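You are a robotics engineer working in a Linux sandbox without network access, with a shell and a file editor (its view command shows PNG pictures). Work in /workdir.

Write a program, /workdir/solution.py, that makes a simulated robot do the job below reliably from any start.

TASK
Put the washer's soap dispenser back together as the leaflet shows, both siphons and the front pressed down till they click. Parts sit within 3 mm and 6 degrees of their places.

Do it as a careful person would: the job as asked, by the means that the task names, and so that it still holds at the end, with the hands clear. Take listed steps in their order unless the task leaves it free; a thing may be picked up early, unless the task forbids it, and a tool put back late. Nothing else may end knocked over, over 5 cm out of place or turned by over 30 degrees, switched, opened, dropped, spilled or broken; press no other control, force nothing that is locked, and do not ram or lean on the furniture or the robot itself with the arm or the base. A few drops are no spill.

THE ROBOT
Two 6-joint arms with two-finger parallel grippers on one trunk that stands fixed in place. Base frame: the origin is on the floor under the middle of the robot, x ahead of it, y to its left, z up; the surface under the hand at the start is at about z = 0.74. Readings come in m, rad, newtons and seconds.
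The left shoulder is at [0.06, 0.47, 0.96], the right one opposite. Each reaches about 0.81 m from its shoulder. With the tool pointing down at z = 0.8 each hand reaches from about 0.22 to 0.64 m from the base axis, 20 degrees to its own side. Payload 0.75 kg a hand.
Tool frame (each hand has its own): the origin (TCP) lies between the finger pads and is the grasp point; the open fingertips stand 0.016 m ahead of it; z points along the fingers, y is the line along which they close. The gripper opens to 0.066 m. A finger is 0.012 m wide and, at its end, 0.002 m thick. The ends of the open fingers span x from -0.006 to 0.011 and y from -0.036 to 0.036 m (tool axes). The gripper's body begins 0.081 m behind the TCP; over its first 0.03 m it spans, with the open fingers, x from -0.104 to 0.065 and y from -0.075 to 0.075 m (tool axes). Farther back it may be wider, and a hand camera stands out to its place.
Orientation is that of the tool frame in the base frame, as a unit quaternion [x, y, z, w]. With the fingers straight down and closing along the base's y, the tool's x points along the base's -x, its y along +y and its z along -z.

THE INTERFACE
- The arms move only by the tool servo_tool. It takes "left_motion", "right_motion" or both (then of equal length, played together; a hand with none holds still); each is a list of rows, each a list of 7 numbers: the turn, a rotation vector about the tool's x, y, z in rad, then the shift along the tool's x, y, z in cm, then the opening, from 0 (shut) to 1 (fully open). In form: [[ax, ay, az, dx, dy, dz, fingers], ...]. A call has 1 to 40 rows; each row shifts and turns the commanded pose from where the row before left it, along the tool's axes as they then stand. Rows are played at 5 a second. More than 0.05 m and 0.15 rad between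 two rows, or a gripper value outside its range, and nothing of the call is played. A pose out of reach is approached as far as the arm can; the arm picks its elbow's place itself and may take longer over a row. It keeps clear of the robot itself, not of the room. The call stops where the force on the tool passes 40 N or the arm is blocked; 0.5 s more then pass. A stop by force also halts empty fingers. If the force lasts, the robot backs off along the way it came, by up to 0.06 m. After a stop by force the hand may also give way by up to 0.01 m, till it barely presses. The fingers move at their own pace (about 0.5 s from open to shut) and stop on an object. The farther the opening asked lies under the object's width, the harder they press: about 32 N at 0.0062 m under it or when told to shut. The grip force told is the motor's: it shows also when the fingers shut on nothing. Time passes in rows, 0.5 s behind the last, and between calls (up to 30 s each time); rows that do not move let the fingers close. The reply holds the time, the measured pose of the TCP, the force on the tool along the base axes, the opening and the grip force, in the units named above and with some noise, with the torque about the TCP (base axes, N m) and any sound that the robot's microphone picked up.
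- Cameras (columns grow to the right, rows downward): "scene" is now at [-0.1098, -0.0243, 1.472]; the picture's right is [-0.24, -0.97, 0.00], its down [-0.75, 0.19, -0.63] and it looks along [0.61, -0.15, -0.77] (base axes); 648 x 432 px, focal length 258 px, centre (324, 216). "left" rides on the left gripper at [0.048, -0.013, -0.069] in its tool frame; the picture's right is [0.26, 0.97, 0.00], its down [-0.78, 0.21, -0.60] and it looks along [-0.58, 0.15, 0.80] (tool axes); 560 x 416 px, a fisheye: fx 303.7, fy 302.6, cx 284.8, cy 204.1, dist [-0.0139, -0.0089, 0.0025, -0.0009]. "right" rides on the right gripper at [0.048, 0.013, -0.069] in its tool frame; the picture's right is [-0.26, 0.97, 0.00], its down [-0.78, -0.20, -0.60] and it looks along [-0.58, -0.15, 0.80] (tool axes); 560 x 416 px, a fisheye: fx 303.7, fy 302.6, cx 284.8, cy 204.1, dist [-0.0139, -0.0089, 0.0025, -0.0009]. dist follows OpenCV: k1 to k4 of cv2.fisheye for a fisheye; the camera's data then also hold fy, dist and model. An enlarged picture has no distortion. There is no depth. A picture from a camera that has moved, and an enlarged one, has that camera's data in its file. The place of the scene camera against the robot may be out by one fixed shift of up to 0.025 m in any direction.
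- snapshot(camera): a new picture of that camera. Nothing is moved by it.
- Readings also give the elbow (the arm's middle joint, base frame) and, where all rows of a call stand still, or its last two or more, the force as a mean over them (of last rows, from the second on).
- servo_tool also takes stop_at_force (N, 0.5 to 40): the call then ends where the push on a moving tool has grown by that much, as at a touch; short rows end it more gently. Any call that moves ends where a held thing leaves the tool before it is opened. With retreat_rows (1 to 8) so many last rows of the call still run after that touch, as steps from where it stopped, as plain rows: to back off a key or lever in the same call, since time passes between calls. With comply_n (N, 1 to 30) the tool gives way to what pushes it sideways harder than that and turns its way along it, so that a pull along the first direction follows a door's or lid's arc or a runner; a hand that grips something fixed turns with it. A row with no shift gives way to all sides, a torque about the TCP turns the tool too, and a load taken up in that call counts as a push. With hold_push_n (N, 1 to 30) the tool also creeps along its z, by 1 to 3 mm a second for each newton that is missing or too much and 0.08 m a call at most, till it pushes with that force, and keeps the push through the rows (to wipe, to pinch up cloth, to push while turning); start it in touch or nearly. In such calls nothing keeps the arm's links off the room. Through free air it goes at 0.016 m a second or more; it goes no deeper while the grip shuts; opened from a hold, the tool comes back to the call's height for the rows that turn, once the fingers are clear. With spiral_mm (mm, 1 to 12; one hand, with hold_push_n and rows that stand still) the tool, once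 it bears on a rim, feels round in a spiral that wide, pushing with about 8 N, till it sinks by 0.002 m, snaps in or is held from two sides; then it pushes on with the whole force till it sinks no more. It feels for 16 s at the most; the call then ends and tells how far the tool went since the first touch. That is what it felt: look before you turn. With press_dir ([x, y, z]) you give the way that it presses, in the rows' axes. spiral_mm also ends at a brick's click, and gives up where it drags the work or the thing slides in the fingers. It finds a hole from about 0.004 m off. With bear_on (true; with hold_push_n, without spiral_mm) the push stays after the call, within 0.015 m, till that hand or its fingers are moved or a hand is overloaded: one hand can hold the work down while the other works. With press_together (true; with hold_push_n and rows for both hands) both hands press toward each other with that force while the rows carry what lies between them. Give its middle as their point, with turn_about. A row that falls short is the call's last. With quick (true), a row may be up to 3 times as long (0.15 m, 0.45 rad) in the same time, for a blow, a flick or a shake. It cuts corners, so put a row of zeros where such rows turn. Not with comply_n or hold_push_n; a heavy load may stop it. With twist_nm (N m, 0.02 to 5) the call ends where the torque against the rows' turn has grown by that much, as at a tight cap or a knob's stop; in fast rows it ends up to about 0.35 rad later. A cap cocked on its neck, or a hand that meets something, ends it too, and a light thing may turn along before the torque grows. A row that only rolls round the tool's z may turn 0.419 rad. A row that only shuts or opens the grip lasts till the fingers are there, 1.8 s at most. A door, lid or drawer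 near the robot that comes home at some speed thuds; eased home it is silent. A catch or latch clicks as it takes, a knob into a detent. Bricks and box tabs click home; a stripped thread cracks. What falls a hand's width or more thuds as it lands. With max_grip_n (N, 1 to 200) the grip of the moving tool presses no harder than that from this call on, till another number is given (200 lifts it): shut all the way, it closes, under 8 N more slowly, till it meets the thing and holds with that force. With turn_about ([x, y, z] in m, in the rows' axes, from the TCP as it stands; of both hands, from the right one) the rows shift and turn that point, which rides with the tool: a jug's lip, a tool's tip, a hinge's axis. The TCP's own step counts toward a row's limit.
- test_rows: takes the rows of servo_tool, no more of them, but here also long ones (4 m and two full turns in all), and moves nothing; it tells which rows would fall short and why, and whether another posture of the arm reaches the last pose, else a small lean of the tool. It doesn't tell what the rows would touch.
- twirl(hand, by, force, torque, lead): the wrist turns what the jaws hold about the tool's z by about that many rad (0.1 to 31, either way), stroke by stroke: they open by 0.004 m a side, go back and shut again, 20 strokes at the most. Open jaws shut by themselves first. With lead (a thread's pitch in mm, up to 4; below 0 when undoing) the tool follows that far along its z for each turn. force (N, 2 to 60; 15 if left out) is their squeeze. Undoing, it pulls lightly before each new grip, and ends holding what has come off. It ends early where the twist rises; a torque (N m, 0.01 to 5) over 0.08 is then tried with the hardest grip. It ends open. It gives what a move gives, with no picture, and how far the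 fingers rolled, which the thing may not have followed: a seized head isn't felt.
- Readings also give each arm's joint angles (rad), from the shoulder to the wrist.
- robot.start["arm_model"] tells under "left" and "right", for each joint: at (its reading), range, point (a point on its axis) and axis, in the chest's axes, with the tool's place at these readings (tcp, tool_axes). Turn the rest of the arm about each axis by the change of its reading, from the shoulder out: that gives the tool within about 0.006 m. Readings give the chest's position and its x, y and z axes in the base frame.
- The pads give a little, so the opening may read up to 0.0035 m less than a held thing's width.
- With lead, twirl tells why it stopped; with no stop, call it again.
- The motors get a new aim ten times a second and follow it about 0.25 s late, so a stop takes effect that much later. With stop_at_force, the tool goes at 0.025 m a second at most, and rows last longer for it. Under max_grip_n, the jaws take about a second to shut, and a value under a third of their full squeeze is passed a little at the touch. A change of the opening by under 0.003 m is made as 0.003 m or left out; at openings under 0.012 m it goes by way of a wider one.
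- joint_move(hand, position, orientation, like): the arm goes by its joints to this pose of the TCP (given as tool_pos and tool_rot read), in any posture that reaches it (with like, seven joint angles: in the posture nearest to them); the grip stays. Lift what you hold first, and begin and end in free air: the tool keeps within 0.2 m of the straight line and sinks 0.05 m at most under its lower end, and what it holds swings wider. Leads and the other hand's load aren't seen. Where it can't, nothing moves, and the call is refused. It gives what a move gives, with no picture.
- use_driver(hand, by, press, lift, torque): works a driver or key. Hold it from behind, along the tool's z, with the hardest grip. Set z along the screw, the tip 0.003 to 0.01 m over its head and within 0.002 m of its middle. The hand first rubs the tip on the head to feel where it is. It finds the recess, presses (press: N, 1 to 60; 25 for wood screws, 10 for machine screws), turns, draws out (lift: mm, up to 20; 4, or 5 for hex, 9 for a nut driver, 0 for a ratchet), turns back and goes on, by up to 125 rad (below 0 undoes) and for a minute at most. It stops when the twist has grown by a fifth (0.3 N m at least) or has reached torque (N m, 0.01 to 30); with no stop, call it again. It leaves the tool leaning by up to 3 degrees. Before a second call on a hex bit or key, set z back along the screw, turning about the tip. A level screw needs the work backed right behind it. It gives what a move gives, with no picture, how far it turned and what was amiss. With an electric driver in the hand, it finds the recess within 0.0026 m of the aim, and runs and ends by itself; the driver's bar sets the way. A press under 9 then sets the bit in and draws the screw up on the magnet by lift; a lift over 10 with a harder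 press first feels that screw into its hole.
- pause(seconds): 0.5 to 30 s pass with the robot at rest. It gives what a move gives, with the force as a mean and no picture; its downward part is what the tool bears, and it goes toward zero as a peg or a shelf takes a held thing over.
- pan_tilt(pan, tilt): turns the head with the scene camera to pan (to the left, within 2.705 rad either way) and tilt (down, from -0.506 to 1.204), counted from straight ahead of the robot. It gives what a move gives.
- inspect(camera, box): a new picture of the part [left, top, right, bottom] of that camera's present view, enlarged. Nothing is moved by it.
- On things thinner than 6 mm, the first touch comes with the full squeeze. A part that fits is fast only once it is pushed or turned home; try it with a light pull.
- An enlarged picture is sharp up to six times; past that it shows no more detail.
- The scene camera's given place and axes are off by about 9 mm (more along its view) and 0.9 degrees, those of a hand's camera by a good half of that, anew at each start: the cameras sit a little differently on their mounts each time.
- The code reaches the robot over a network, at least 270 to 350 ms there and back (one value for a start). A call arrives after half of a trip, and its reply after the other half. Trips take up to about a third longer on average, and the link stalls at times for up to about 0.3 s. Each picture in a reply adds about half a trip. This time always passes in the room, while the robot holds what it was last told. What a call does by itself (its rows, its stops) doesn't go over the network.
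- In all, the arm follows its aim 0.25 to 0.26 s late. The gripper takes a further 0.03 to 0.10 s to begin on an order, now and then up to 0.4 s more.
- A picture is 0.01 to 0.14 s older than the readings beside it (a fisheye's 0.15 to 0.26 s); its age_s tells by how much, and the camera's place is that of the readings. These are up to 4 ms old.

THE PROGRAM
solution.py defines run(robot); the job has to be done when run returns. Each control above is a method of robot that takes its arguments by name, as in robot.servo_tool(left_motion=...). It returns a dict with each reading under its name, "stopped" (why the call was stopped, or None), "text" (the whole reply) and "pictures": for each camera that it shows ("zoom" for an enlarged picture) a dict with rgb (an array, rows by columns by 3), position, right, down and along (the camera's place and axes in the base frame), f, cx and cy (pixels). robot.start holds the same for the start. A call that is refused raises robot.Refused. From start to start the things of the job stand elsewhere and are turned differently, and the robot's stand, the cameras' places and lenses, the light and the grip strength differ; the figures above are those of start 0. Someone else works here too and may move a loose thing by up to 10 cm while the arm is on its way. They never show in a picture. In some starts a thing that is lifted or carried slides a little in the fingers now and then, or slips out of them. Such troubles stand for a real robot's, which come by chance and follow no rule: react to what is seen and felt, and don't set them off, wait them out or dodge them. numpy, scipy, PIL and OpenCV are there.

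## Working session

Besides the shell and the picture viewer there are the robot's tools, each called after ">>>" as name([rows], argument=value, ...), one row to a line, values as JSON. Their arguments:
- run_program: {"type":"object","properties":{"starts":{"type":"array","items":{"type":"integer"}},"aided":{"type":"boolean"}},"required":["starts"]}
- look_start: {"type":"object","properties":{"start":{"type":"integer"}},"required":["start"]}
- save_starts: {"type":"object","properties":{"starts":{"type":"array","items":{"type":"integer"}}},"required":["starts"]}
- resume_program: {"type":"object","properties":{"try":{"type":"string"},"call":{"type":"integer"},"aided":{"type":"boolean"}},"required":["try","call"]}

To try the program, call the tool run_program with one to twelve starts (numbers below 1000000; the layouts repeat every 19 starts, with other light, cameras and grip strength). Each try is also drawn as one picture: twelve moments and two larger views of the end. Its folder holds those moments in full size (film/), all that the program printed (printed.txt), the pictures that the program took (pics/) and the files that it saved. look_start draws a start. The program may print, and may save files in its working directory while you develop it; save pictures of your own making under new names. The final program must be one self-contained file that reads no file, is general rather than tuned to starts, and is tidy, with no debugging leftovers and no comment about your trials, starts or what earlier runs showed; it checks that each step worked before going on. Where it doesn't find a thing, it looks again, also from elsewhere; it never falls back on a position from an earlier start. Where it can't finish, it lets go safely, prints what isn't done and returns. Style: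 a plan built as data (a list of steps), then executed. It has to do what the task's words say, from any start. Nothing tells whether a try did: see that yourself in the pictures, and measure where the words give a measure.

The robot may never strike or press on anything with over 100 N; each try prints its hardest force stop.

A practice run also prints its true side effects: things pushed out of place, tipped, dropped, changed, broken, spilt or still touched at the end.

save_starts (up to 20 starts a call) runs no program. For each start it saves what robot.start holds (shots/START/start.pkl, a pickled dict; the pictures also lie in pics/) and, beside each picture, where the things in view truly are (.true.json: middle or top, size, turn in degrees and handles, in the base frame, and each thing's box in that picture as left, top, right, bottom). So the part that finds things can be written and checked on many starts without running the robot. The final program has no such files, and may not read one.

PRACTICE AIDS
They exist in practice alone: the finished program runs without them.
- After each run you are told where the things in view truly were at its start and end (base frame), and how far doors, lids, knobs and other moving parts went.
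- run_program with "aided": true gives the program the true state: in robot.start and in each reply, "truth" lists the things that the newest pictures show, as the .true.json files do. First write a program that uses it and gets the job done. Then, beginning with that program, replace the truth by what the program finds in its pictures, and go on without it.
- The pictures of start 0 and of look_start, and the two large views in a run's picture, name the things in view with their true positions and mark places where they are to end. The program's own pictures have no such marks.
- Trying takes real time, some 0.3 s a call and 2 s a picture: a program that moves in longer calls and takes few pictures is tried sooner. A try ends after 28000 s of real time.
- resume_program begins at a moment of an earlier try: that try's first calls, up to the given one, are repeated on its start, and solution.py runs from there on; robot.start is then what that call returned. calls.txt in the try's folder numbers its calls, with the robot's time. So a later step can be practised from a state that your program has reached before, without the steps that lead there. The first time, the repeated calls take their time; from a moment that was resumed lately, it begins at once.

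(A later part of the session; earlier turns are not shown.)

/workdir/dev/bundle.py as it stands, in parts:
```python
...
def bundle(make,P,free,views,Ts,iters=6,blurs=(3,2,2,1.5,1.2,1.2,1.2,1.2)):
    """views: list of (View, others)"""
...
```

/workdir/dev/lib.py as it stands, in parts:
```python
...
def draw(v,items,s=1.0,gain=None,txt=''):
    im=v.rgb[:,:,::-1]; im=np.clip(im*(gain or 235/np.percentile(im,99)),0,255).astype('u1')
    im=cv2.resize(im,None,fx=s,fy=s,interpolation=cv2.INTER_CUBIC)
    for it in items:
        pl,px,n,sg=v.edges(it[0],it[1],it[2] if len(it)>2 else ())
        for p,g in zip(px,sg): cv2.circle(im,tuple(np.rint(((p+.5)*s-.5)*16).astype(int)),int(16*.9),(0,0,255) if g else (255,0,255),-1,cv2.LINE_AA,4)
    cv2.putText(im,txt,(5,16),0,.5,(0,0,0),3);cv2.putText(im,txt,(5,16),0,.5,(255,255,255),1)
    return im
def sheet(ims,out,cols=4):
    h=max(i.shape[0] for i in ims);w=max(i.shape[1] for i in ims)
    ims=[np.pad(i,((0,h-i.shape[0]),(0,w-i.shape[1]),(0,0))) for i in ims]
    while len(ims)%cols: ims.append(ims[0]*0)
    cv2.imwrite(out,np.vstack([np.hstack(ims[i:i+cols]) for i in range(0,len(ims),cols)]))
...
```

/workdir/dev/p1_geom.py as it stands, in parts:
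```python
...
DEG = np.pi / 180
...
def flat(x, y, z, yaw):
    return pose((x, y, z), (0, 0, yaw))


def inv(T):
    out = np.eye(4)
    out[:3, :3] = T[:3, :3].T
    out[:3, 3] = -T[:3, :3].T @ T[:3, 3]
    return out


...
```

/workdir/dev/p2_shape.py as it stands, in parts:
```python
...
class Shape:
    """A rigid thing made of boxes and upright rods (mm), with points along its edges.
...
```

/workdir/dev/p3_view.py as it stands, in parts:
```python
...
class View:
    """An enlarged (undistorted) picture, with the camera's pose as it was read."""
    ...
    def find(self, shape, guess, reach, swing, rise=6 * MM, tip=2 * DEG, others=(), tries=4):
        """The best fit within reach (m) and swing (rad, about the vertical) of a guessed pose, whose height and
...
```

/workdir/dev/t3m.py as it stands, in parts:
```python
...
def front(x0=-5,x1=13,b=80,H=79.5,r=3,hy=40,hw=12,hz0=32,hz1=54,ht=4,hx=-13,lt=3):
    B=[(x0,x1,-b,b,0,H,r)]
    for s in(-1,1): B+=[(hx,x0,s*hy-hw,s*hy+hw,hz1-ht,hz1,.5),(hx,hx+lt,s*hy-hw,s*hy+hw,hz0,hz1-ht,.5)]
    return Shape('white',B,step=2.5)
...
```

```bash
cd /workdir; cat dev/p5_arm.py dev/p6_things.py dev/lib.py dev/t9.py
```

```text
# ---------------------------------------------------------------- cameras and arms

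class Trouble(Exception):
    """A step did not work."""


def enlarge(robot, name, camera, points, widest=np.inf):
    """An enlarged picture of the points from the camera at that pose, at most widest (rad) to each side."""
    lens, seen = robot.start["pictures"][name], apply(inv(camera), points)
    size = np.array(lens["rgb"].shape[1::-1])
    if lens.get("model") == "fisheye":
        off_axis = unit(seen[:, :2]) * np.arctan2(np.hypot(*seen[:, :2].T), seen[:, 2])[:, None]
        aspect = np.ones(2)
    else:
        off_axis, aspect = seen[:, :2] / seen[:, 2:], size / size[1]
    pixels = np.clip(lens["f"] * off_axis + [lens["cx"], lens["cy"]], 0, size)
    half = np.clip((np.ptp(pixels, axis=0) / 2 / aspect).max(), size[1] / 12, min(widest * lens["f"], size[1] / 2)) * aspect
    middle = np.clip((pixels.min(0) + pixels.max(0)) / 2, half, size - half)
    return robot.inspect(camera=name, box=np.r_[middle - half, middle + half].astype(int).tolist())


class Head:
    """The scene camera, turned to the table."""

    def __init__(self, robot):
        self.robot, self.shift = robot, np.zeros(3)
        robot.pan_tilt(pan=-.1, tilt=.95)
        self.camera = camera_pose(robot.snapshot(camera="scene")["pictures"]["scene"])

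    def look(self, points):
        view = View(enlarge(self.robot, "scene", nudge(self.camera, self.shift), points)["pictures"]["zoom"])
        view.camera = nudge(view.camera, self.shift)
        return view


class Arm:
    """Moves one soft arm to true poses, and looks through its hand's camera."""

    BAND = np.array([2.5, 9.5, 7, 1.6, 1.2, 4.2]) * 1e-3        # rad that a joint stays behind, by its friction
    STIFFNESS = np.array([43, 265, 227, 10, 37, 10.])           # N m / rad
    FULL_WIDTH = 0.066
    LEAST_BEND = 0.34                                           # rad at the elbow; straighter is out of reach

    def __init__(self, robot, side):
        start = robot.start
        self.robot, self.side = robot, side
        self.chain = Chain(start["arm_model"][side], pose(start["chest position"], rotvec(np.transpose(start["chest axes"]))))
        self.clicks = 0
        self._note(start)
        self._forget_lead()
        self.opening = min(1., self.width / self.FULL_WIDTH)
        self.bias = np.zeros(6)
        self.eye = inv(self.read) @ camera_pose(start["pictures"][side])

    @property
    def tool(self):
        """The true pose of the tool, as far as it is known."""
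        return nudge(self.read, self.bias)

    def _note(self, reply):
        """Take the readings over: the joint angles, refined by the finer reading of the tool's pose."""
        self.width, self.force = reply[self.side + "_width"], np.array(reply[self.side + "_contact_force"])
        read = pose(reply[self.side + "_tool_pos"], Rotation.from_quat(reply[self.side + "_tool_rot"]).as_rotvec())
        q = np.array(reply[self.side + "_joint angles"])[self.chain.used]
        T, J = self.chain.forward(q)
        weighted = J.T * np.repeat([10, .25], 3)
        self.q = q + np.linalg.solve(weighted @ J + np.eye(6), weighted @ gap(T, read))
        self.read = self.chain.forward(self.q)[0]

    def _forget_lead(self):
        self.aim, self.goal, self.sag, self.way = self.read, self.q, np.zeros(6), np.zeros(6)

    def joints(self, T, near=None, margin=0.0):
        """The joint angles for a true pose, or None where it is out of reach or within the margin (rad) of that."""
        q = self.chain.inverse(nudge(T, -self.bias), self.q if near is None else near)
        low, high = self.chain.limits.T
        if q is None or q[2] < self.LEAST_BEND + margin or min((q - low).min(), (high - q).min()) < .03 + margin:
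            return None
        return q

    def path(self, goal, speed=.12, q=None, margin=0.0):
        """Joint angles row by row along an eased straight line, turning whichever way the wrist allows; or None."""
        first = self.q if q is None else q
        start = nudge(self.chain.forward(first)[0], self.bias)
        swing, shift = yaw_of(goal @ inv(start)), goal[:3, 3] - start[:3, 3]
        for yaw in (swing, swing - 2 * np.pi * np.sign(swing)):
            lean = rotvec(flat(0, 0, 0, -yaw) @ goal @ inv(start))
            count = int(7.5 * max(np.linalg.norm(shift), (abs(yaw) + np.linalg.norm(lean)) / 4) / speed) + 2
            rows = [first]
            for t in np.arange(1, count + 1) / count:
                s = t * t * (3 - 2 * t)
                T = nudge(nudge(start, np.r_[s * shift, s * lean]), np.r_[0, 0, 0, 0, 0, s * yaw])
                rows.append(self.joints(T, rows[-1], margin * (t == 1)))
                if rows[-1] is None:
                    break
            else:
                return rows
        return None

    def _play(self, poses):
        """Command the tool through the poses, one a row or more, and let it come to rest."""
        rows = []
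        for goal in poses:
            d = gap(self.aim, goal)
            parts = int(max(np.linalg.norm(d[:3]) / .045, np.linalg.norm(d[3:]) / .14)) + 1
            for _ in range(parts):
                shift, turn = d.reshape(2, 3) @ self.aim[:3, :3] / parts
                rows.append([*turn, *(100 * shift), self.opening])
                self.aim = nudge(self.aim, d / parts)
        rows += [[0] * 6 + [self.opening]] * 2
        for at in range(0, len(rows), 40):
            reply = self.robot.servo_tool(**{self.side + "_motion": np.array(rows[at:at + 40]).tolist()})
            self._note(reply)
            self.clicks += "click" in reply["text"].lower()
            if reply["stopped"]:
                self._forget_lead()
                raise Trouble("the %s hand was stopped: %s" % (self.side, reply["stopped"]))

    def _route(self, goal, speed, q=None):
        rows = self.path(goal, speed, q)
        if rows is None:
            raise Trouble("the %s hand cannot reach there" % self.side)
        return rows

    def _led(self, q):
        """The command that leads each joint by its sag and its friction; the shoulder's grows with the reach."""
        reach = np.hypot(*(self.chain.forward(q)[0][:3, 3] - self.chain.shoulder)[:2])
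        return self.chain.forward(q + self.sag + self.way * self.BAND * [1, reach / .38, 1, 1, 1, 1])[0]

    def _follow(self, *legs):
        """Go through lists of joint angles."""
        poses = []
        for rows in legs:
            for before, q in zip(rows, rows[1:]):
                self.way = np.where(np.abs(q - before) * (len(rows) - 1) > .2 * self.BAND, np.sign(q - before), self.way)
                poses.append(self._led(q))
        self.goal = legs[-1][-1]
        self._play(poses)

    def move(self, goal, speed=.12):
        """Go to a true pose in a straight line."""
        self._follow(self._route(goal, speed))

    def settle(self, goal, within=MM, point=(0, 0, 0)):
        """Come down to a pose, each joint always from the same side so that its friction repeats, and correct
        until the point (tool frame) is that near the vertical through its goal."""
        for attempt in range(8):
            there = self._route(lifted(goal, 10 * MM), .12)
            down = self._route(goal, .03, there[-1])
            back = down[0] - np.where(down[-1] - down[0] < -.2 * self.BAND, -1, 1) * (self.BAND / 2 + 3e-3)
            self._follow(there, [down[0], back, back], [back, down[0]], down)
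            learnt = (self.goal - self.q) * (1 if attempt < 2 else .6)
            self.sag, self.goal = self.sag + learnt, self.goal - learnt
            miss, turn = apply(goal, point) - apply(self.tool, point), np.linalg.norm(gap(self.tool, goal)[3:])
            if np.hypot(*miss[:2]) < within * (1 + attempt / 8) and abs(miss[2]) < max(MM, within) and turn < 8 * MM + 4 * within:
                return

    def shift(self, by, speed=.02):
        """Go on from the last goal without turning. Returns how far the hand stays short of the new one."""
        goal = nudge(nudge(self.chain.forward(self.goal)[0], self.bias), np.asarray(by))
        self._follow(self._route(goal, speed, self.goal))
        return goal[:3, 3] - self.tool[:3, 3]

    def press(self, newtons, point):
        """Push straight down on a point (base frame), by the joint torques that this takes; 0 lets up."""
        wrench = np.r_[0, 0, -1, np.cross(point - self.tool[:3, 3], [0, 0, -1])]
        give = self.chain.forward(self.q)[1].T @ wrench / self.STIFFNESS
        self.way = np.clip(newtons * give / self.BAND, -1, 1)
        start, goal = self.aim, self._led(self.q + newtons * give)
        d = gap(start, goal)
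        count = int(np.linalg.norm(d[:3]) / (3 * MM)) + 1
        self._play([nudge(start, d * (k + 1) / count) for k in range(count)])

    def grip(self, width):
        self.opening = width / self.FULL_WIDTH
        self._play([self.aim] * 2)

    def look(self, points, widest=.6):
        """A picture of the points, with the fingers marked as hidden."""
        reply = enlarge(self.robot, self.side, self.tool @ self.eye, points, widest)
        self._note(reply)
        view = View(reply["pictures"]["zoom"])
        view.camera = self.tool @ self.eye
        for hull in Fingers(self.width).hulls(1.2 * MM):
            outline = cv2.convexHull(np.rint(view.project(apply(inv(self.eye), hull))).astype(np.int32))
            cv2.fillConvexPoly(view.hidden, outline, 1)
        return view

    def find_fingers(self):
        """Measure where the camera sits against the fingertips."""
        fingers = Fingers(self.width)
        tips = np.vstack([fingers.ring(side, z, 22 * MM) for side in (1, -1) for z in (16 * MM, 0)])
        view = View(enlarge(self.robot, self.side, self.eye, tips, .62)["pictures"]["zoom"])
        guesses = [inv(self.eye) @ pose((0, 0, z)) for z in np.arange(-12, 13, 4) * MM]
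        fits = [view.fit(fingers, T, spread(5 * MM, .3 * DEG), blurs=(4, 3, 2, 1.2)) for T in view.search(fingers, guesses, 16 * MM, keep=4)]
        best = max(fits, key=lambda fit: fit.merit)
        if best.quality > .55:
            self.eye = inv(best.T)
        return best.quality > .55


# ---------------------------------------------------------------- the dispenser (sizes in mm, z = 0 at each thing's foot)

def walls(a, b, thick, z0, z1, radius):
    """Four walls round a rectangle with half sides a and b."""
    return [(-a, a, b - thick, b, z0, z1, radius), (-a, a, -b, thick - b, z0, z1, radius),
            (-a, thick - a, thick - b, b - thick, z0, z1, radius), (a - thick, a, thick - b, b - thick, z0, z1, radius)]


def siphon(colour, half_length):
    return Shape(colour, [(-half_length, half_length, -24, 24, 34.7, 37, .4), (-13.8, 13.8, -3, 3, 37, 56, .9)],
                 [(0, 0, 7, 0, 34.7)], step=1.5)


SHAPES = {
    "tray": Shape("white", [(-125, 125, -60, 60, 0, 4.2, .4), *walls(125, 60, 3, 4.2, 50, .4), (-122, 122, 2, 5, 4.2, 50, .4),
                            (-31.5, -28.5, 5, 57, 4.2, 50, .4), (38.5, 41.5, 5, 57, 4.2, 50, .4),
                            (-125, 111, 60, 64, 40.5, 43.7, .4), (-125, 111, -64, -60, 40.5, 43.7, .4),
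                            *[(x, x + 3, y, y + 3.6, 4.2, 46, .2) for x in (-24.9, -18.1) for y in (-57, -1.6)]],
                  [(5, 31, 3.65, 4.2, 36.3), (78, 31, 3.65, 4.2, 36.3)], step=3),
    "board": Shape("grey", [(-180, 180, -90, 90, 0, 6, .5)], step=4),
    "insert": Shape("yellow", [(-41.3, 41.3, -22.3, 22.3, 0, 4, 1.5), *walls(41.3, 22.3, .5, 4, 37, .1), *walls(43.5, 24.5, 2.7, 37, 41, .8),
                               (-3, 3, -21.8, 21.8, 37, 41, .8), (-3, 3, -12.8, 12.8, 41, 64, .9)], corner=6.5),
    "bleach siphon": siphon("green", 24),
    "softener siphon": siphon("blue", 31),
    "divider": Shape("blue", [(-1.6, 1.6, -29, 29, 0, 44.4, .5), (-3, 3, -13.8, 13.8, 44.4, 64, .9)], step=1.5),
    "front": Shape("white", [(-5, 13, -80, 80, 0, 79.5, 3), *[(-13, -5, y - 13, y + 13, 53, 57, .5) for y in (-43, 43)],
                             *[(-13, -10, y - 13, y + 13, 30, 53, .5) for y in (-43, 43)]], step=2.5),
}
import os,pickle
D=os.path.dirname(os.path.abspath(__file__))
for _f in ('p1_geom','p2_shape','p3_view','p4_chain','p5_arm','p6_things'): exec(compile(open(f'{D}/{_f}.py').read(),_f,'exec'))
def draw(v,items,s=1.0,gain=None,txt=''):
    im=v.rgb[:,:,::-1]; im=np.clip(im*(gain or 235/np.percentile(im,99)),0,255).astype('u1')
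    im=cv2.resize(im,None,fx=s,fy=s,interpolation=cv2.INTER_CUBIC)
    for it in items:
        pl,px,n,sg=v.edges(it[0],it[1],it[2] if len(it)>2 else ())
        for p,g in zip(px,sg): cv2.circle(im,tuple(np.rint(((p+.5)*s-.5)*16).astype(int)),int(16*.9),(0,0,255) if g else (255,0,255),-1,cv2.LINE_AA,4)
    cv2.putText(im,txt,(5,16),0,.5,(0,0,0),3);cv2.putText(im,txt,(5,16),0,.5,(255,255,255),1)
    return im
def sheet(ims,out,cols=4):
    h=max(i.shape[0] for i in ims);w=max(i.shape[1] for i in ims)
    ims=[np.pad(i,((0,h-i.shape[0]),(0,w-i.shape[1]),(0,0))) for i in ims]
    while len(ims)%cols: ims.append(ims[0]*0)
    cv2.imwrite(out,np.vstack([np.hstack(ims[i:i+cols]) for i in range(0,len(ims),cols)]))
np.set_printoptions(precision=2,suppress=True,linewidth=170)
def fmt(d): return f'{d[:3]*1e3} mm {d[3:]/DEG} deg'
def rd(r,h): return pose(r[h+'_tool_pos'],Rotation.from_quat(r[h+'_tool_rot']).as_rotvec())
def unfish(c,f=450,n=560):
    u,v=np.meshgrid(np.arange(n),np.arange(n)); x=(u+.5-n/2)/f; y=(v+.5-n/2)/f; r=np.hypot(x,y); t=np.arctan(r); k=c['dist']; td=t*(1+k[0]*t**2+k[1]*t**4+k[2]*t**6+k[3]*t**8)
    im=cv2.remap(c['rgb'],(c['cx']-.5+c['f']*td*x/r).astype('f4'),(c['cy']-.5+c['fy']*td*y/r).astype('f4'),cv2.INTER_CUBIC)
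    return {**c,'rgb':im,'f':f,'cx':n/2,'cy':n/2}
from lib import *
import json,time,sys
N={'tray':'soap dispenser','board':'draining board','insert':'prewash insert','bleach siphon':'bleach siphon','softener siphon':'softener siphon','divider':'soap divider','front':'dispenser front'}
ims=[]
for s in (0,2,6,7,10,14):
    tr={t['name']:t for t in json.load(open(f'../shots/{s}/pics/000_scene.true.json'))['things']}
    V=[View(p) for p in pickle.load(open(f'../runs/008_start{s}/survey.pkl','rb'))]
    W={};o='';
    for n in N:
        t=time.time(); S=SHAPES[n]
        if n=='tray':
            v=V[0]; F=v.find(S,flat(.42,.14,.74,0),.13,np.pi,rise=.03,tip=1*DEG,tries=6); dz=.74-F.T[2,3]
            for v2 in V: v2.camera=lifted(v2.camera,dz)
            F.T=lifted(F.T,dz)
        elif n=='board': v=V[1]; F=v.find(S,flat(.4,-.27,.74,-np.pi/2),.12,.4,tip=1*DEG)
        else:
            v=V[1]; F=v.find(S,flat(.4,-.13 if n=='insert' else -.3,.746,0),.2,np.pi if n=='front' else np.pi/2,rise=.004,tip=(4 if n=='insert' else 1)*DEG,tries=6)
        W[n]=F.T; c=apply(F.T,S.middle); e=(c-tr[N[n]]['centre'])*1e3; per=2*np.pi if n in('tray','front') else np.pi
        dy=((yaw_of(F.T)-tr[N[n]]['yaw']*DEG+per/2)%per-per/2)/DEG
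        print(s,'%-16s q%.2f n%4d'%(n,F.quality,F.count),e.round(0),'%.1f'%dy,'%.1fs'%(time.time()-t))
    ims+=[draw(V[0],[(SHAPES['tray'],inv(V[0].camera)@W['tray'])]),draw(V[1],[(SHAPES[n],inv(V[1].camera)@W[n]) for n in N if n!='tray'])]
sheet(ims[2:8],'/tmp/a.png',2)
```

View /workdir/start0/pics/000_scene.png

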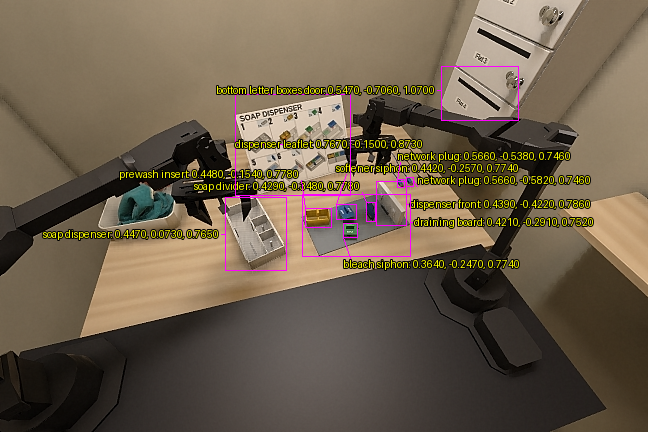

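```bash
cd /workdir; ls runs; ls pics | head -50; ls runs/004_start0 runs/004_start0/pics | head -80; cat shots/0/pics/000_scene.true.json | head -150; ls shots/0 shots/0/pics
```

```text
002_start0
003_start0
004_start0
005_start0
006_start3
007_start3
008_start0
008_start10
008_start14
008_start2
008_start6
008_start7
009_start0
010_start0
011_start0
012_start0
013_start0
014_start0
015_start0
016_start0
runs/004_start0:
calls.txt
film
film.png
log.pkl
pics
printed.txt
solution.py

runs/004_start0/pics:
000_left.json
000_left.png
000_right.json
000_right.png
000_scene.json
000_scene.png
002_zoom.json
002_zoom.png
003_zoom.json
003_zoom.png
004_zoom.json
004_zoom.png
007_zoom.json
007_zoom.png
008_zoom.json
008_zoom.png
009_zoom.json
009_zoom.png
011_zoom.json
011_zoom.png
012_zoom.json
012_zoom.png
013_zoom.json
013_zoom.png
016_zoom.json
016_zoom.png
017_zoom.json
017_zoom.png
018_zoom.json
018_zoom.png
021_zoom.json
021_zoom.png
022_zoom.json
022_zoom.png
023_zoom.json
023_zoom.png
025_zoom.json
025_zoom.png
026_zoom.json
026_zoom.png
028_zoom.json
028_zoom.png
030_zoom.json
030_zoom.png
031_zoom.json
031_zoom.png
032_zoom.json
032_zoom.png
035_zoom.json
035_zoom.png
036_zoom.json
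036_zoom.png
037_zoom.json
037_zoom.png
044_zoom.json
044_zoom.png
045_zoom.json
045_zoom.png
046_zoom.json
046_zoom.png
047_zoom.json
047_zoom.png
052_zoom.json
052_zoom.png
053_zoom.json
053_zoom.png
054_zoom.json
054_zoom.png
055_zoom.json
055_zoom.png
{"time_s": 0.0, "things": [{"name": "soap dispenser", "centre": [0.447, 0.073, 0.765], "size": [0.25, 0.128, 0.05], "yaw": -164.0, "tilt": 0, "foot_top_z": [0.74, 0.79], "box": [225, 197, 286, 270]}, {"name": "soap divider", "centre": [0.429, -0.348, 0.778], "size": [0.006, 0.058, 0.064], "yaw": -82.0, "tilt": 0, "foot_top_z": [0.746, 0.81], "box": [366, 202, 375, 221]}, {"name": "prewash insert", "centre": [0.448, -0.154, 0.778], "size": [0.087, 0.049, 0.064], "yaw": -97.0, "tilt": 0, "foot_top_z": [0.746, 0.81], "box": [305, 208, 331, 227]}, {"name": "bleach siphon", "centre": [0.364, -0.247, 0.774], "size": [0.048, 0.048, 0.056], "yaw": 76.0, "tilt": 0, "foot_top_z": [0.746, 0.802], "box": [343, 223, 357, 237]}, {"name": "softener siphon", "centre": [0.442, -0.257, 0.774], "size": [0.062, 0.048, 0.056], "yaw": -172.0, "tilt": 0, "foot_top_z": [0.746, 0.802], "box": [336, 204, 356, 219]}, {"name": "dispenser front", "centre": [0.439, -0.422, 0.786], "size": [0.026, 0.16, 0.08], "yaw": -82.0, "tilt": 0, "foot_top_z": [0.746, 0.825], "box": [376, 181, 406, 225]}, {"name": "draining board", "centre": [0.421, -0.291, 0.752], "size": [0.36, 0.18, 0.024], "yaw": -82.0, "tilt": 0, "foot_top_z": [0.74, 0.764], "box": [302, 194, 410, 256]}, {"name": "network plug", "centre": [0.566, -0.538, 0.746], "size": [0.015, 0.013, 0.048], "yaw": 90.0, "tilt": 90, "foot_top_z": [0.74, 0.753], "box": [397, 179, 404, 187]}, {"name": "dispenser leaflet", "centre": [0.767, -0.15, 0.873], "size": [0.42, 0.193, 0.265], "yaw": -81.0, "tilt": 0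, "foot_top_z": [0.74, 1.005], "box": [235, 94, 350, 195]}, {"name": "network plug", "centre": [0.566, -0.582, 0.746], "size": [0.015, 0.013, 0.048], "yaw": 90.0, "tilt": 90, "foot_top_z": [0.74, 0.753], "box": [406, 177, 413, 186]}, {"name": "bottom letter boxes door", "centre": [0.547, -0.706, 1.07], "handles": [[0.43, -0.676, 1.058]], "moves": "turns", "axis": [0.0, 0.0, -1.0], "pivot": [0.698, -0.7, 1.07], "now": 0.0, "shut_open": [0.0, 105.0], "box": [441, 66, 518, 120]}, {"name": "power plug", "centre": [0.568, -0.638, 0.745], "size": [0.011, 0.011, 0.045], "yaw": 90.0, "tilt": 90, "foot_top_z": [0.74, 0.751]}]}shots/0:
pics
start.pkl

shots/0/pics:
000_left.json
000_left.png
000_left.true.json
000_right.json
000_right.png
000_right.true.json
000_scene.json
000_scene.png
000_scene.true.json
```

```bash
cd /workdir; cat mont.py; cat runs/004_start0/calls.txt | cut -c1-150 | head -70; python3 - <<'E'
import cv2,glob,numpy as np
fs=sorted(glob.glob('runs/004_start0/pics/*zoom.png'))
ims=[]
for f in fs:
    im=cv2.imread(f); im=cv2.resize(im,(300,240)); cv2.putText(im,f[-12:-9],(5,20),0,.6,(0,0,255),2); ims.append(im)
while len(ims)%6: ims.append(ims[0]*0)
cv2.imwrite('/tmp/a.png',np.vstack([np.hstack(ims[i:i+6]) for i in range(0,len(ims),6)]))
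E
```

```text
import sys
from PIL import Image
def mont(files,out,cols=2,scale=1):
    ims=[Image.open(f).convert('RGB') for f in files]
    if scale!=1: ims=[i.resize((int(i.width*scale),int(i.height*scale)),Image.LANCZOS) for i in ims]
    w=max(i.width for i in ims);h=max(i.height for i in ims)
    rows=(len(ims)+cols-1)//cols
    im=Image.new('RGB',(w*cols,h*rows))
    for k,i in enumerate(ims): im.paste(i,(w*(k%cols),h*(k//cols)))
    im.save(out)
if __name__=='__main__':
    mont(sys.argv[4:],sys.argv[1],int(sys.argv[2]),float(sys.argv[3]))
1 2.5 s servo_tool
2 2.8 s inspect
3 3.2 s inspect
4 3.7 s inspect
5 6.5 s servo_tool
6 6.8 s inspect
7 7.2 s inspect
8 7.7 s inspect
9 10.5 s servo_tool
10 10.8 s inspect
11 11.2 s inspect
12 11.7 s inspect
13 14.4 s servo_tool
14 14.7 s inspect
15 15.2 s inspect
16 15.7 s inspect
17 18.4 s servo_tool
18 18.7 s inspect
19 19.2 s inspect
20 19.7 s inspect
21 23.0 s servo_tool
22 23.3 s inspect
23 23.8 s inspect
24 24.2 s inspect
25 27.8 s servo_tool
26 28.1 s inspect
27 28.6 s inspect
28 29.1 s inspect
29 32.2 s servo_tool
30 32.5 s inspect
31 33.0 s inspect
32 33.5 s inspect
33 37.0 s servo_tool
34 38.8 s servo_tool
35 40.8 s servo_tool
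36 42.4 s servo_tool
37 42.7 s inspect
38 43.2 s inspect
39 43.7 s inspect
40 44.1 s inspect
41 45.9 s servo_tool
42 48.5 s servo_tool
43 50.1 s servo_tool
44 50.4 s inspect
45 50.8 s inspect
46 51.3 s inspect
47 51.8 s inspect
48 53.5 s servo_tool
49 56.5 s servo_tool
50 58.1 s servo_tool
51 58.4 s inspect
52 58.9 s inspect
53 59.4 s inspect
54 61.1 s servo_tool
55 63.3 s servo_tool
56 64.9 s servo_tool
57 65.2 s inspect
58 65.7 s inspect
59 66.2 s inspect
60 66.7 s inspect
61 68.4 s servo_tool
62 70.4 s servo_tool
63 72.3 s servo_tool
64 72.6 s inspect
65 73.0 s inspect
66 73.5 s inspect
67 75.5 s servo_tool
68 80.3 s servo_tool
69 82.1 s servo_tool
70 82.4 s inspect
```

View /tmp/a.png

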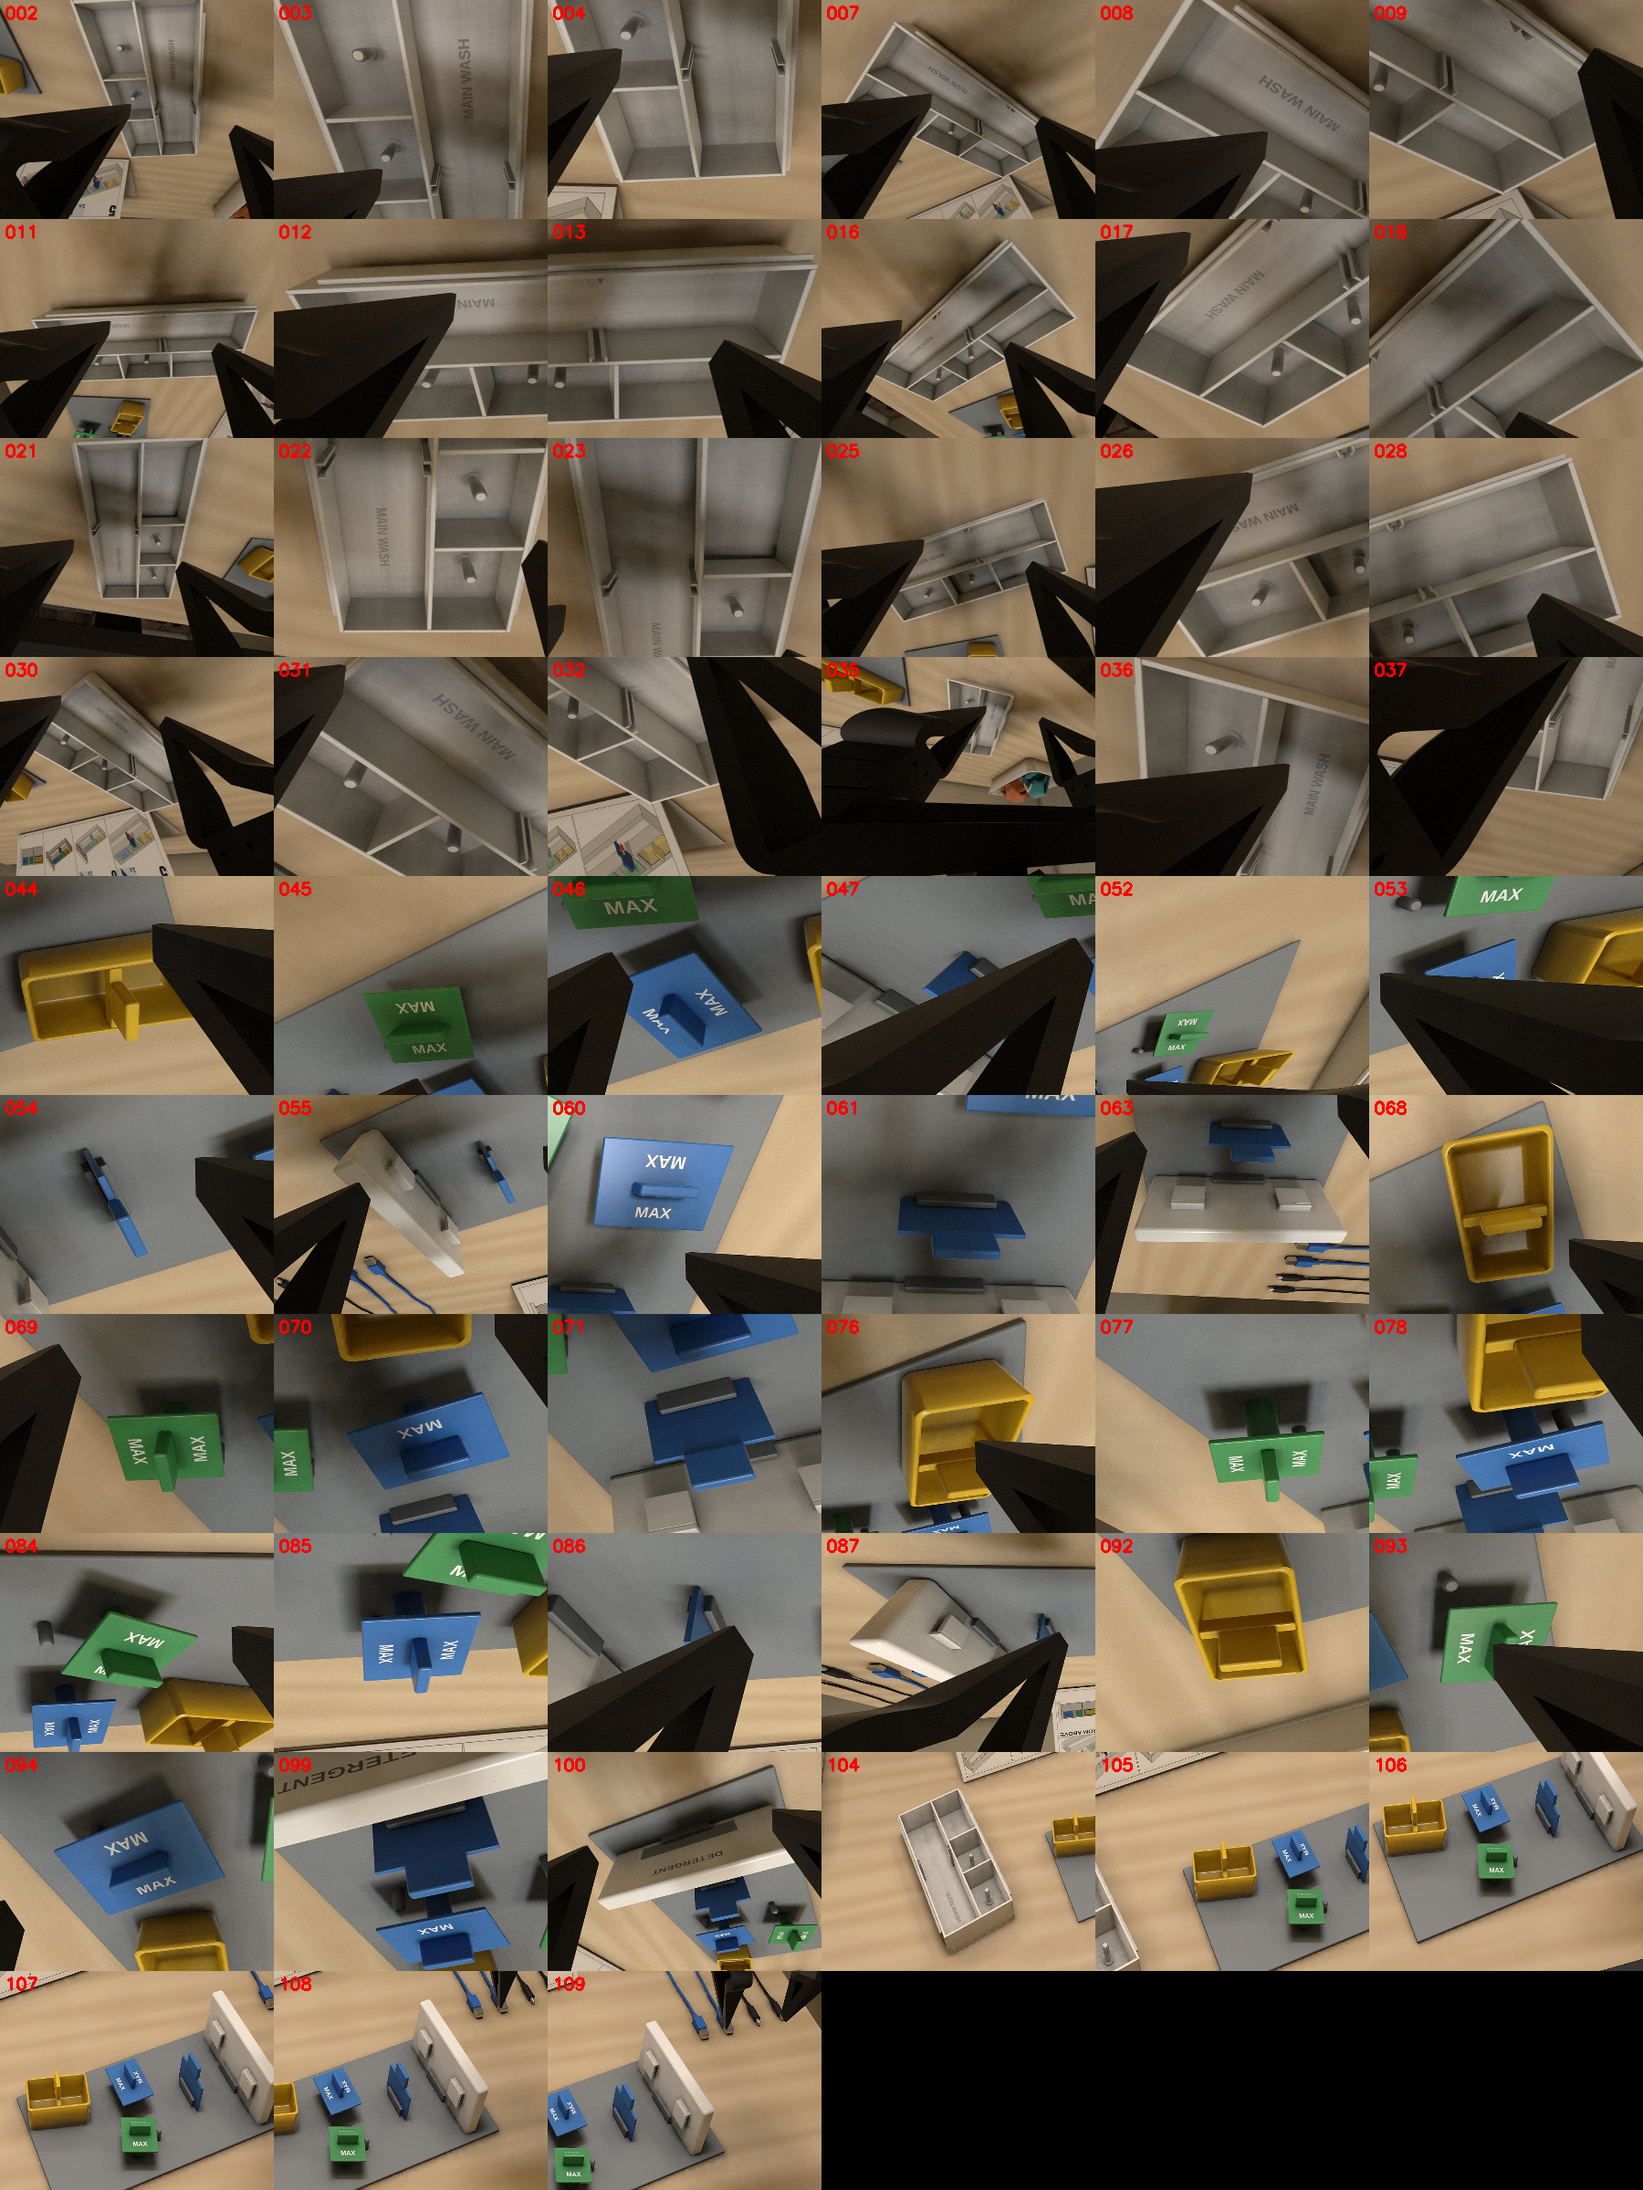

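```bash
cd /workdir; cat dev/bundle.py; cat dev/t8.py dev/t7.py; python3 mont.py /tmp/a.png 2 1.5 runs/004_start0/pics/{055,063,087,109}_zoom.png
```

```text
from lib import *
def bundle(make,P,free,views,Ts,iters=6,blurs=(3,2,2,1.5,1.2,1.2,1.2,1.2)):
    """views: list of (View, others)"""
    P=dict(P)
    for it in range(iters):
        S=make(**P); Sp=[make(**{**P,k:P[k]+1e-4}) for k in free]
        H=np.eye(len(free))/1.5**2; g=np.zeros(len(free)); blur=blurs[it]; qs=[]
        for i,v in enumerate(views):
            F=v.fit(S,Ts[i],blurs=(blur,1.2)); T=Ts[i]=F.T; qs.append(F.quality)
            pl,px,n,sg=v.edges(S,T,margin=2*blur+1)
            from scipy.spatial import cKDTree
            B=[]
            for S2 in Sp:
                pl2,px2,_,_=v.edges(S2,T,margin=2*blur+1)
                dd,j=cKDTree(pl2).query(pl)
                B.append(np.where(dd<1e-6,((px2[j]-px)*n).sum(1)/1e-4,0))
            B=np.array(B).T
            st,wh=v.profiles(S.colour,px,n,sg,blur,7)
            w=st*np.exp(-.5*(wh/(blur*1.6))**2); w*=np.where(sg,1,.5)[:,None]/(w.sum(1,keepdims=True)+.25)/4
            W=w.sum(1); r=(w*wh).sum(1)
            J=v.jacobian(pl,n,T[:3,3]); A=np.linalg.inv(J.T@(J*W[:,None])+spread(.02,.1)); C=B.T@(J*W[:,None])
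            H+=B.T@(B*W[:,None])-C@A@C.T; g+=B.T@r-C@A@(J.T@r)
        d=np.linalg.solve(H,g)
        for k,x in zip(free,d): P[k]+=x*(1.4 if it<iters-2 else 1)
    sd=np.sqrt(np.diag(np.linalg.inv(H)))
    print('q %.3f'%np.mean(qs),' '.join(f'{k}={P[k]:.2f}({s:.2f})' for k,s in zip(free,sd)))
    return P
from lib import *
import sys
out,model=pickle.load(open(sys.argv[1],'rb'))
C=Chain(model['right'],pose((0,0,.96))); K=np.array([43,265,227,10,37,10.])
f=lambda a:' '.join('%5.1f'%x for x in a)
for tag,A,r,q in out:
    T,J=C.forward(q); aim=q.copy(); c=C.inverse(A,q)
    aim[:3]-=(J[:3,:3].T@np.array(r['right_mean force']))/K[:3]*1.1
    if tag=='base': q0=q;T0=T
    print('%-6s'%tag,'|p',f(gap(T0,T)[:3]*1e3),'|aim-cmd',f((aim-c)*1e3),'|A',f(gap(A,C.forward(aim)[0])*1e3))
from lib import *
D={'left':[],'right':[]}
for s in range(19):
    d=pickle.load(open(f'../shots/{s}/start.pkl','rb')); o=''
    for h in D:
        v=View(unfish(d['pictures'][h])); T=inv(v.camera)@rd(d,h); S=Fingers(d[h+'_width'])
        C=v.search(S,[nudge(T,np.array([0,0,z])) for z in np.arange(-.012,.0121,.004)],.016,keep=4)
        F=max((v.fit(S,c,spread(.005,.3*DEG),blurs=(4,3,2,1.2)) for c in C),key=lambda f:f.merit)
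        e=inv(T)@F.T; g=np.r_[e[:3,3]*1e3,rotvec(e)/DEG]; o+=f' {F.quality:.2f} {g} f={d["pictures"][h]["f"]}'
        if F.quality>.6: D[h].append(g)
    if s<8: print(s,o)
for h in D: print(h,len(D[h]),np.mean(D[h],0),np.std(D[h],0),np.abs(D[h]).max(0))
```

View /tmp/a.png

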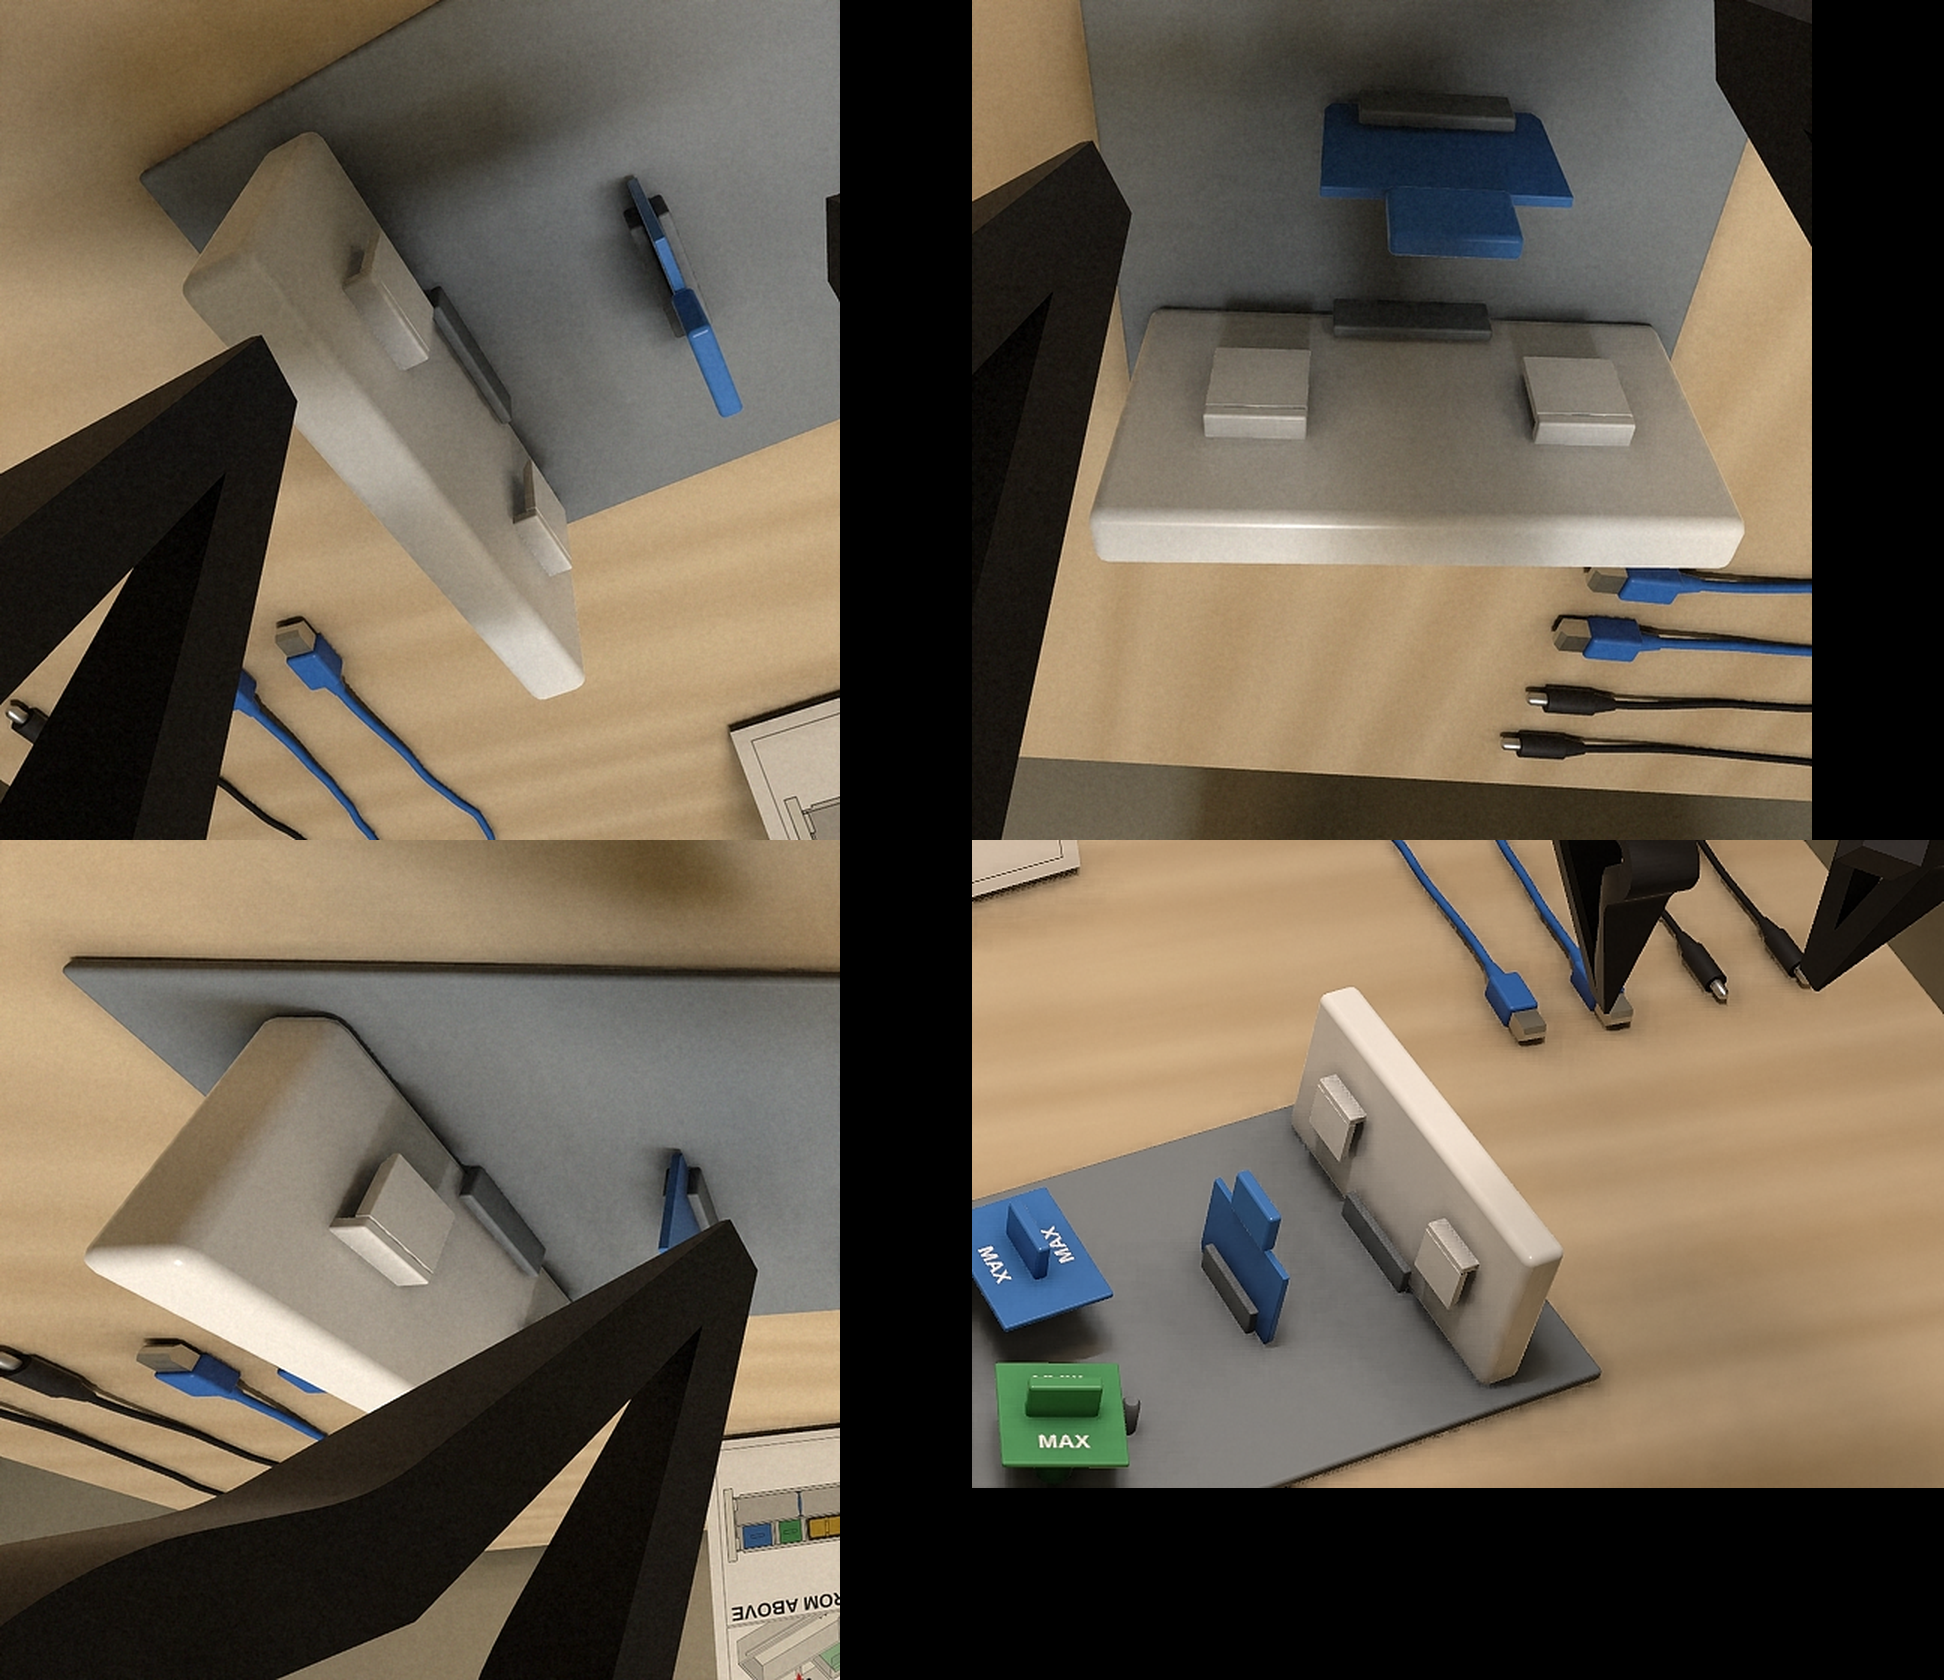

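```bash
cd /workdir/dev; cat > t10.py <<'E'
from bundle import *
import json
def load(n,run='004_start0'):
    j=json.load(open(f'../runs/{run}/pics/{n}_zoom.json')); j['rgb']=cv2.imread(f'../runs/{run}/pics/{n}_zoom.png')[:,:,::-1]
    v=View(j); 
    v.hidden=cv2.dilate((cv2.blur(v.rgb.mean(2),(5,5))<32).astype('u1'),np.ones((5,5),'u1'))
    return v
if __name__=='__main__':
    print(json.load(open('../runs/004_start0/pics/055_zoom.json')))
    def plate(t=18,w=80,h=79.5,r=3): return Shape('white',[(13-t,13,-w,w,0,h,r)],step=2)
    names=['055','063','087','100','107','108','109']
    V=[load(n) for n in names]; G=flat(.439,-.422,.746,-82*DEG); Ts=[]
    for v in V:
        F=v.find(plate(),G,.04,.1,rise=.02,tip=4*DEG); print(F.quality,F.count); Ts.append(inv(v.camera)@F.T)
    P=bundle(plate,dict(t=18,w=80,h=79.5,r=3),['t','h','r'],V,Ts)
    pickle.dump((Ts,P),open('/tmp/front.pkl','wb'))
    sheet([draw(v,[(SHAPES['front'],T)],1.3) for v,T in zip(V,Ts)][:3]+[draw(V[6],[(SHAPES['front'],Ts[6])],1.3)],'/tmp/a.png',2)
E
python3 t10.py
```

```text
{'position': [0.314, -0.3669, 0.9628], 'right': [0.2563, 0.9665, 0.0097], 'down': [0.7673, -0.2096, 0.6061], 'along': [0.5877, -0.1479, -0.7954], 'f': 509.3, 'cx': 355.1, 'cy': 281.2, 'age_s': 0.199}
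0.43986260534679994 326
0.693138710986352 222
0.5893167867976711 210
0.8514965761007497 188
0.7687537957564817 300
0.73370437658654 349
0.7421666478116139 348
q 0.701 t=19.34(0.63) h=78.37(0.96) r=6.12(1.21)
```

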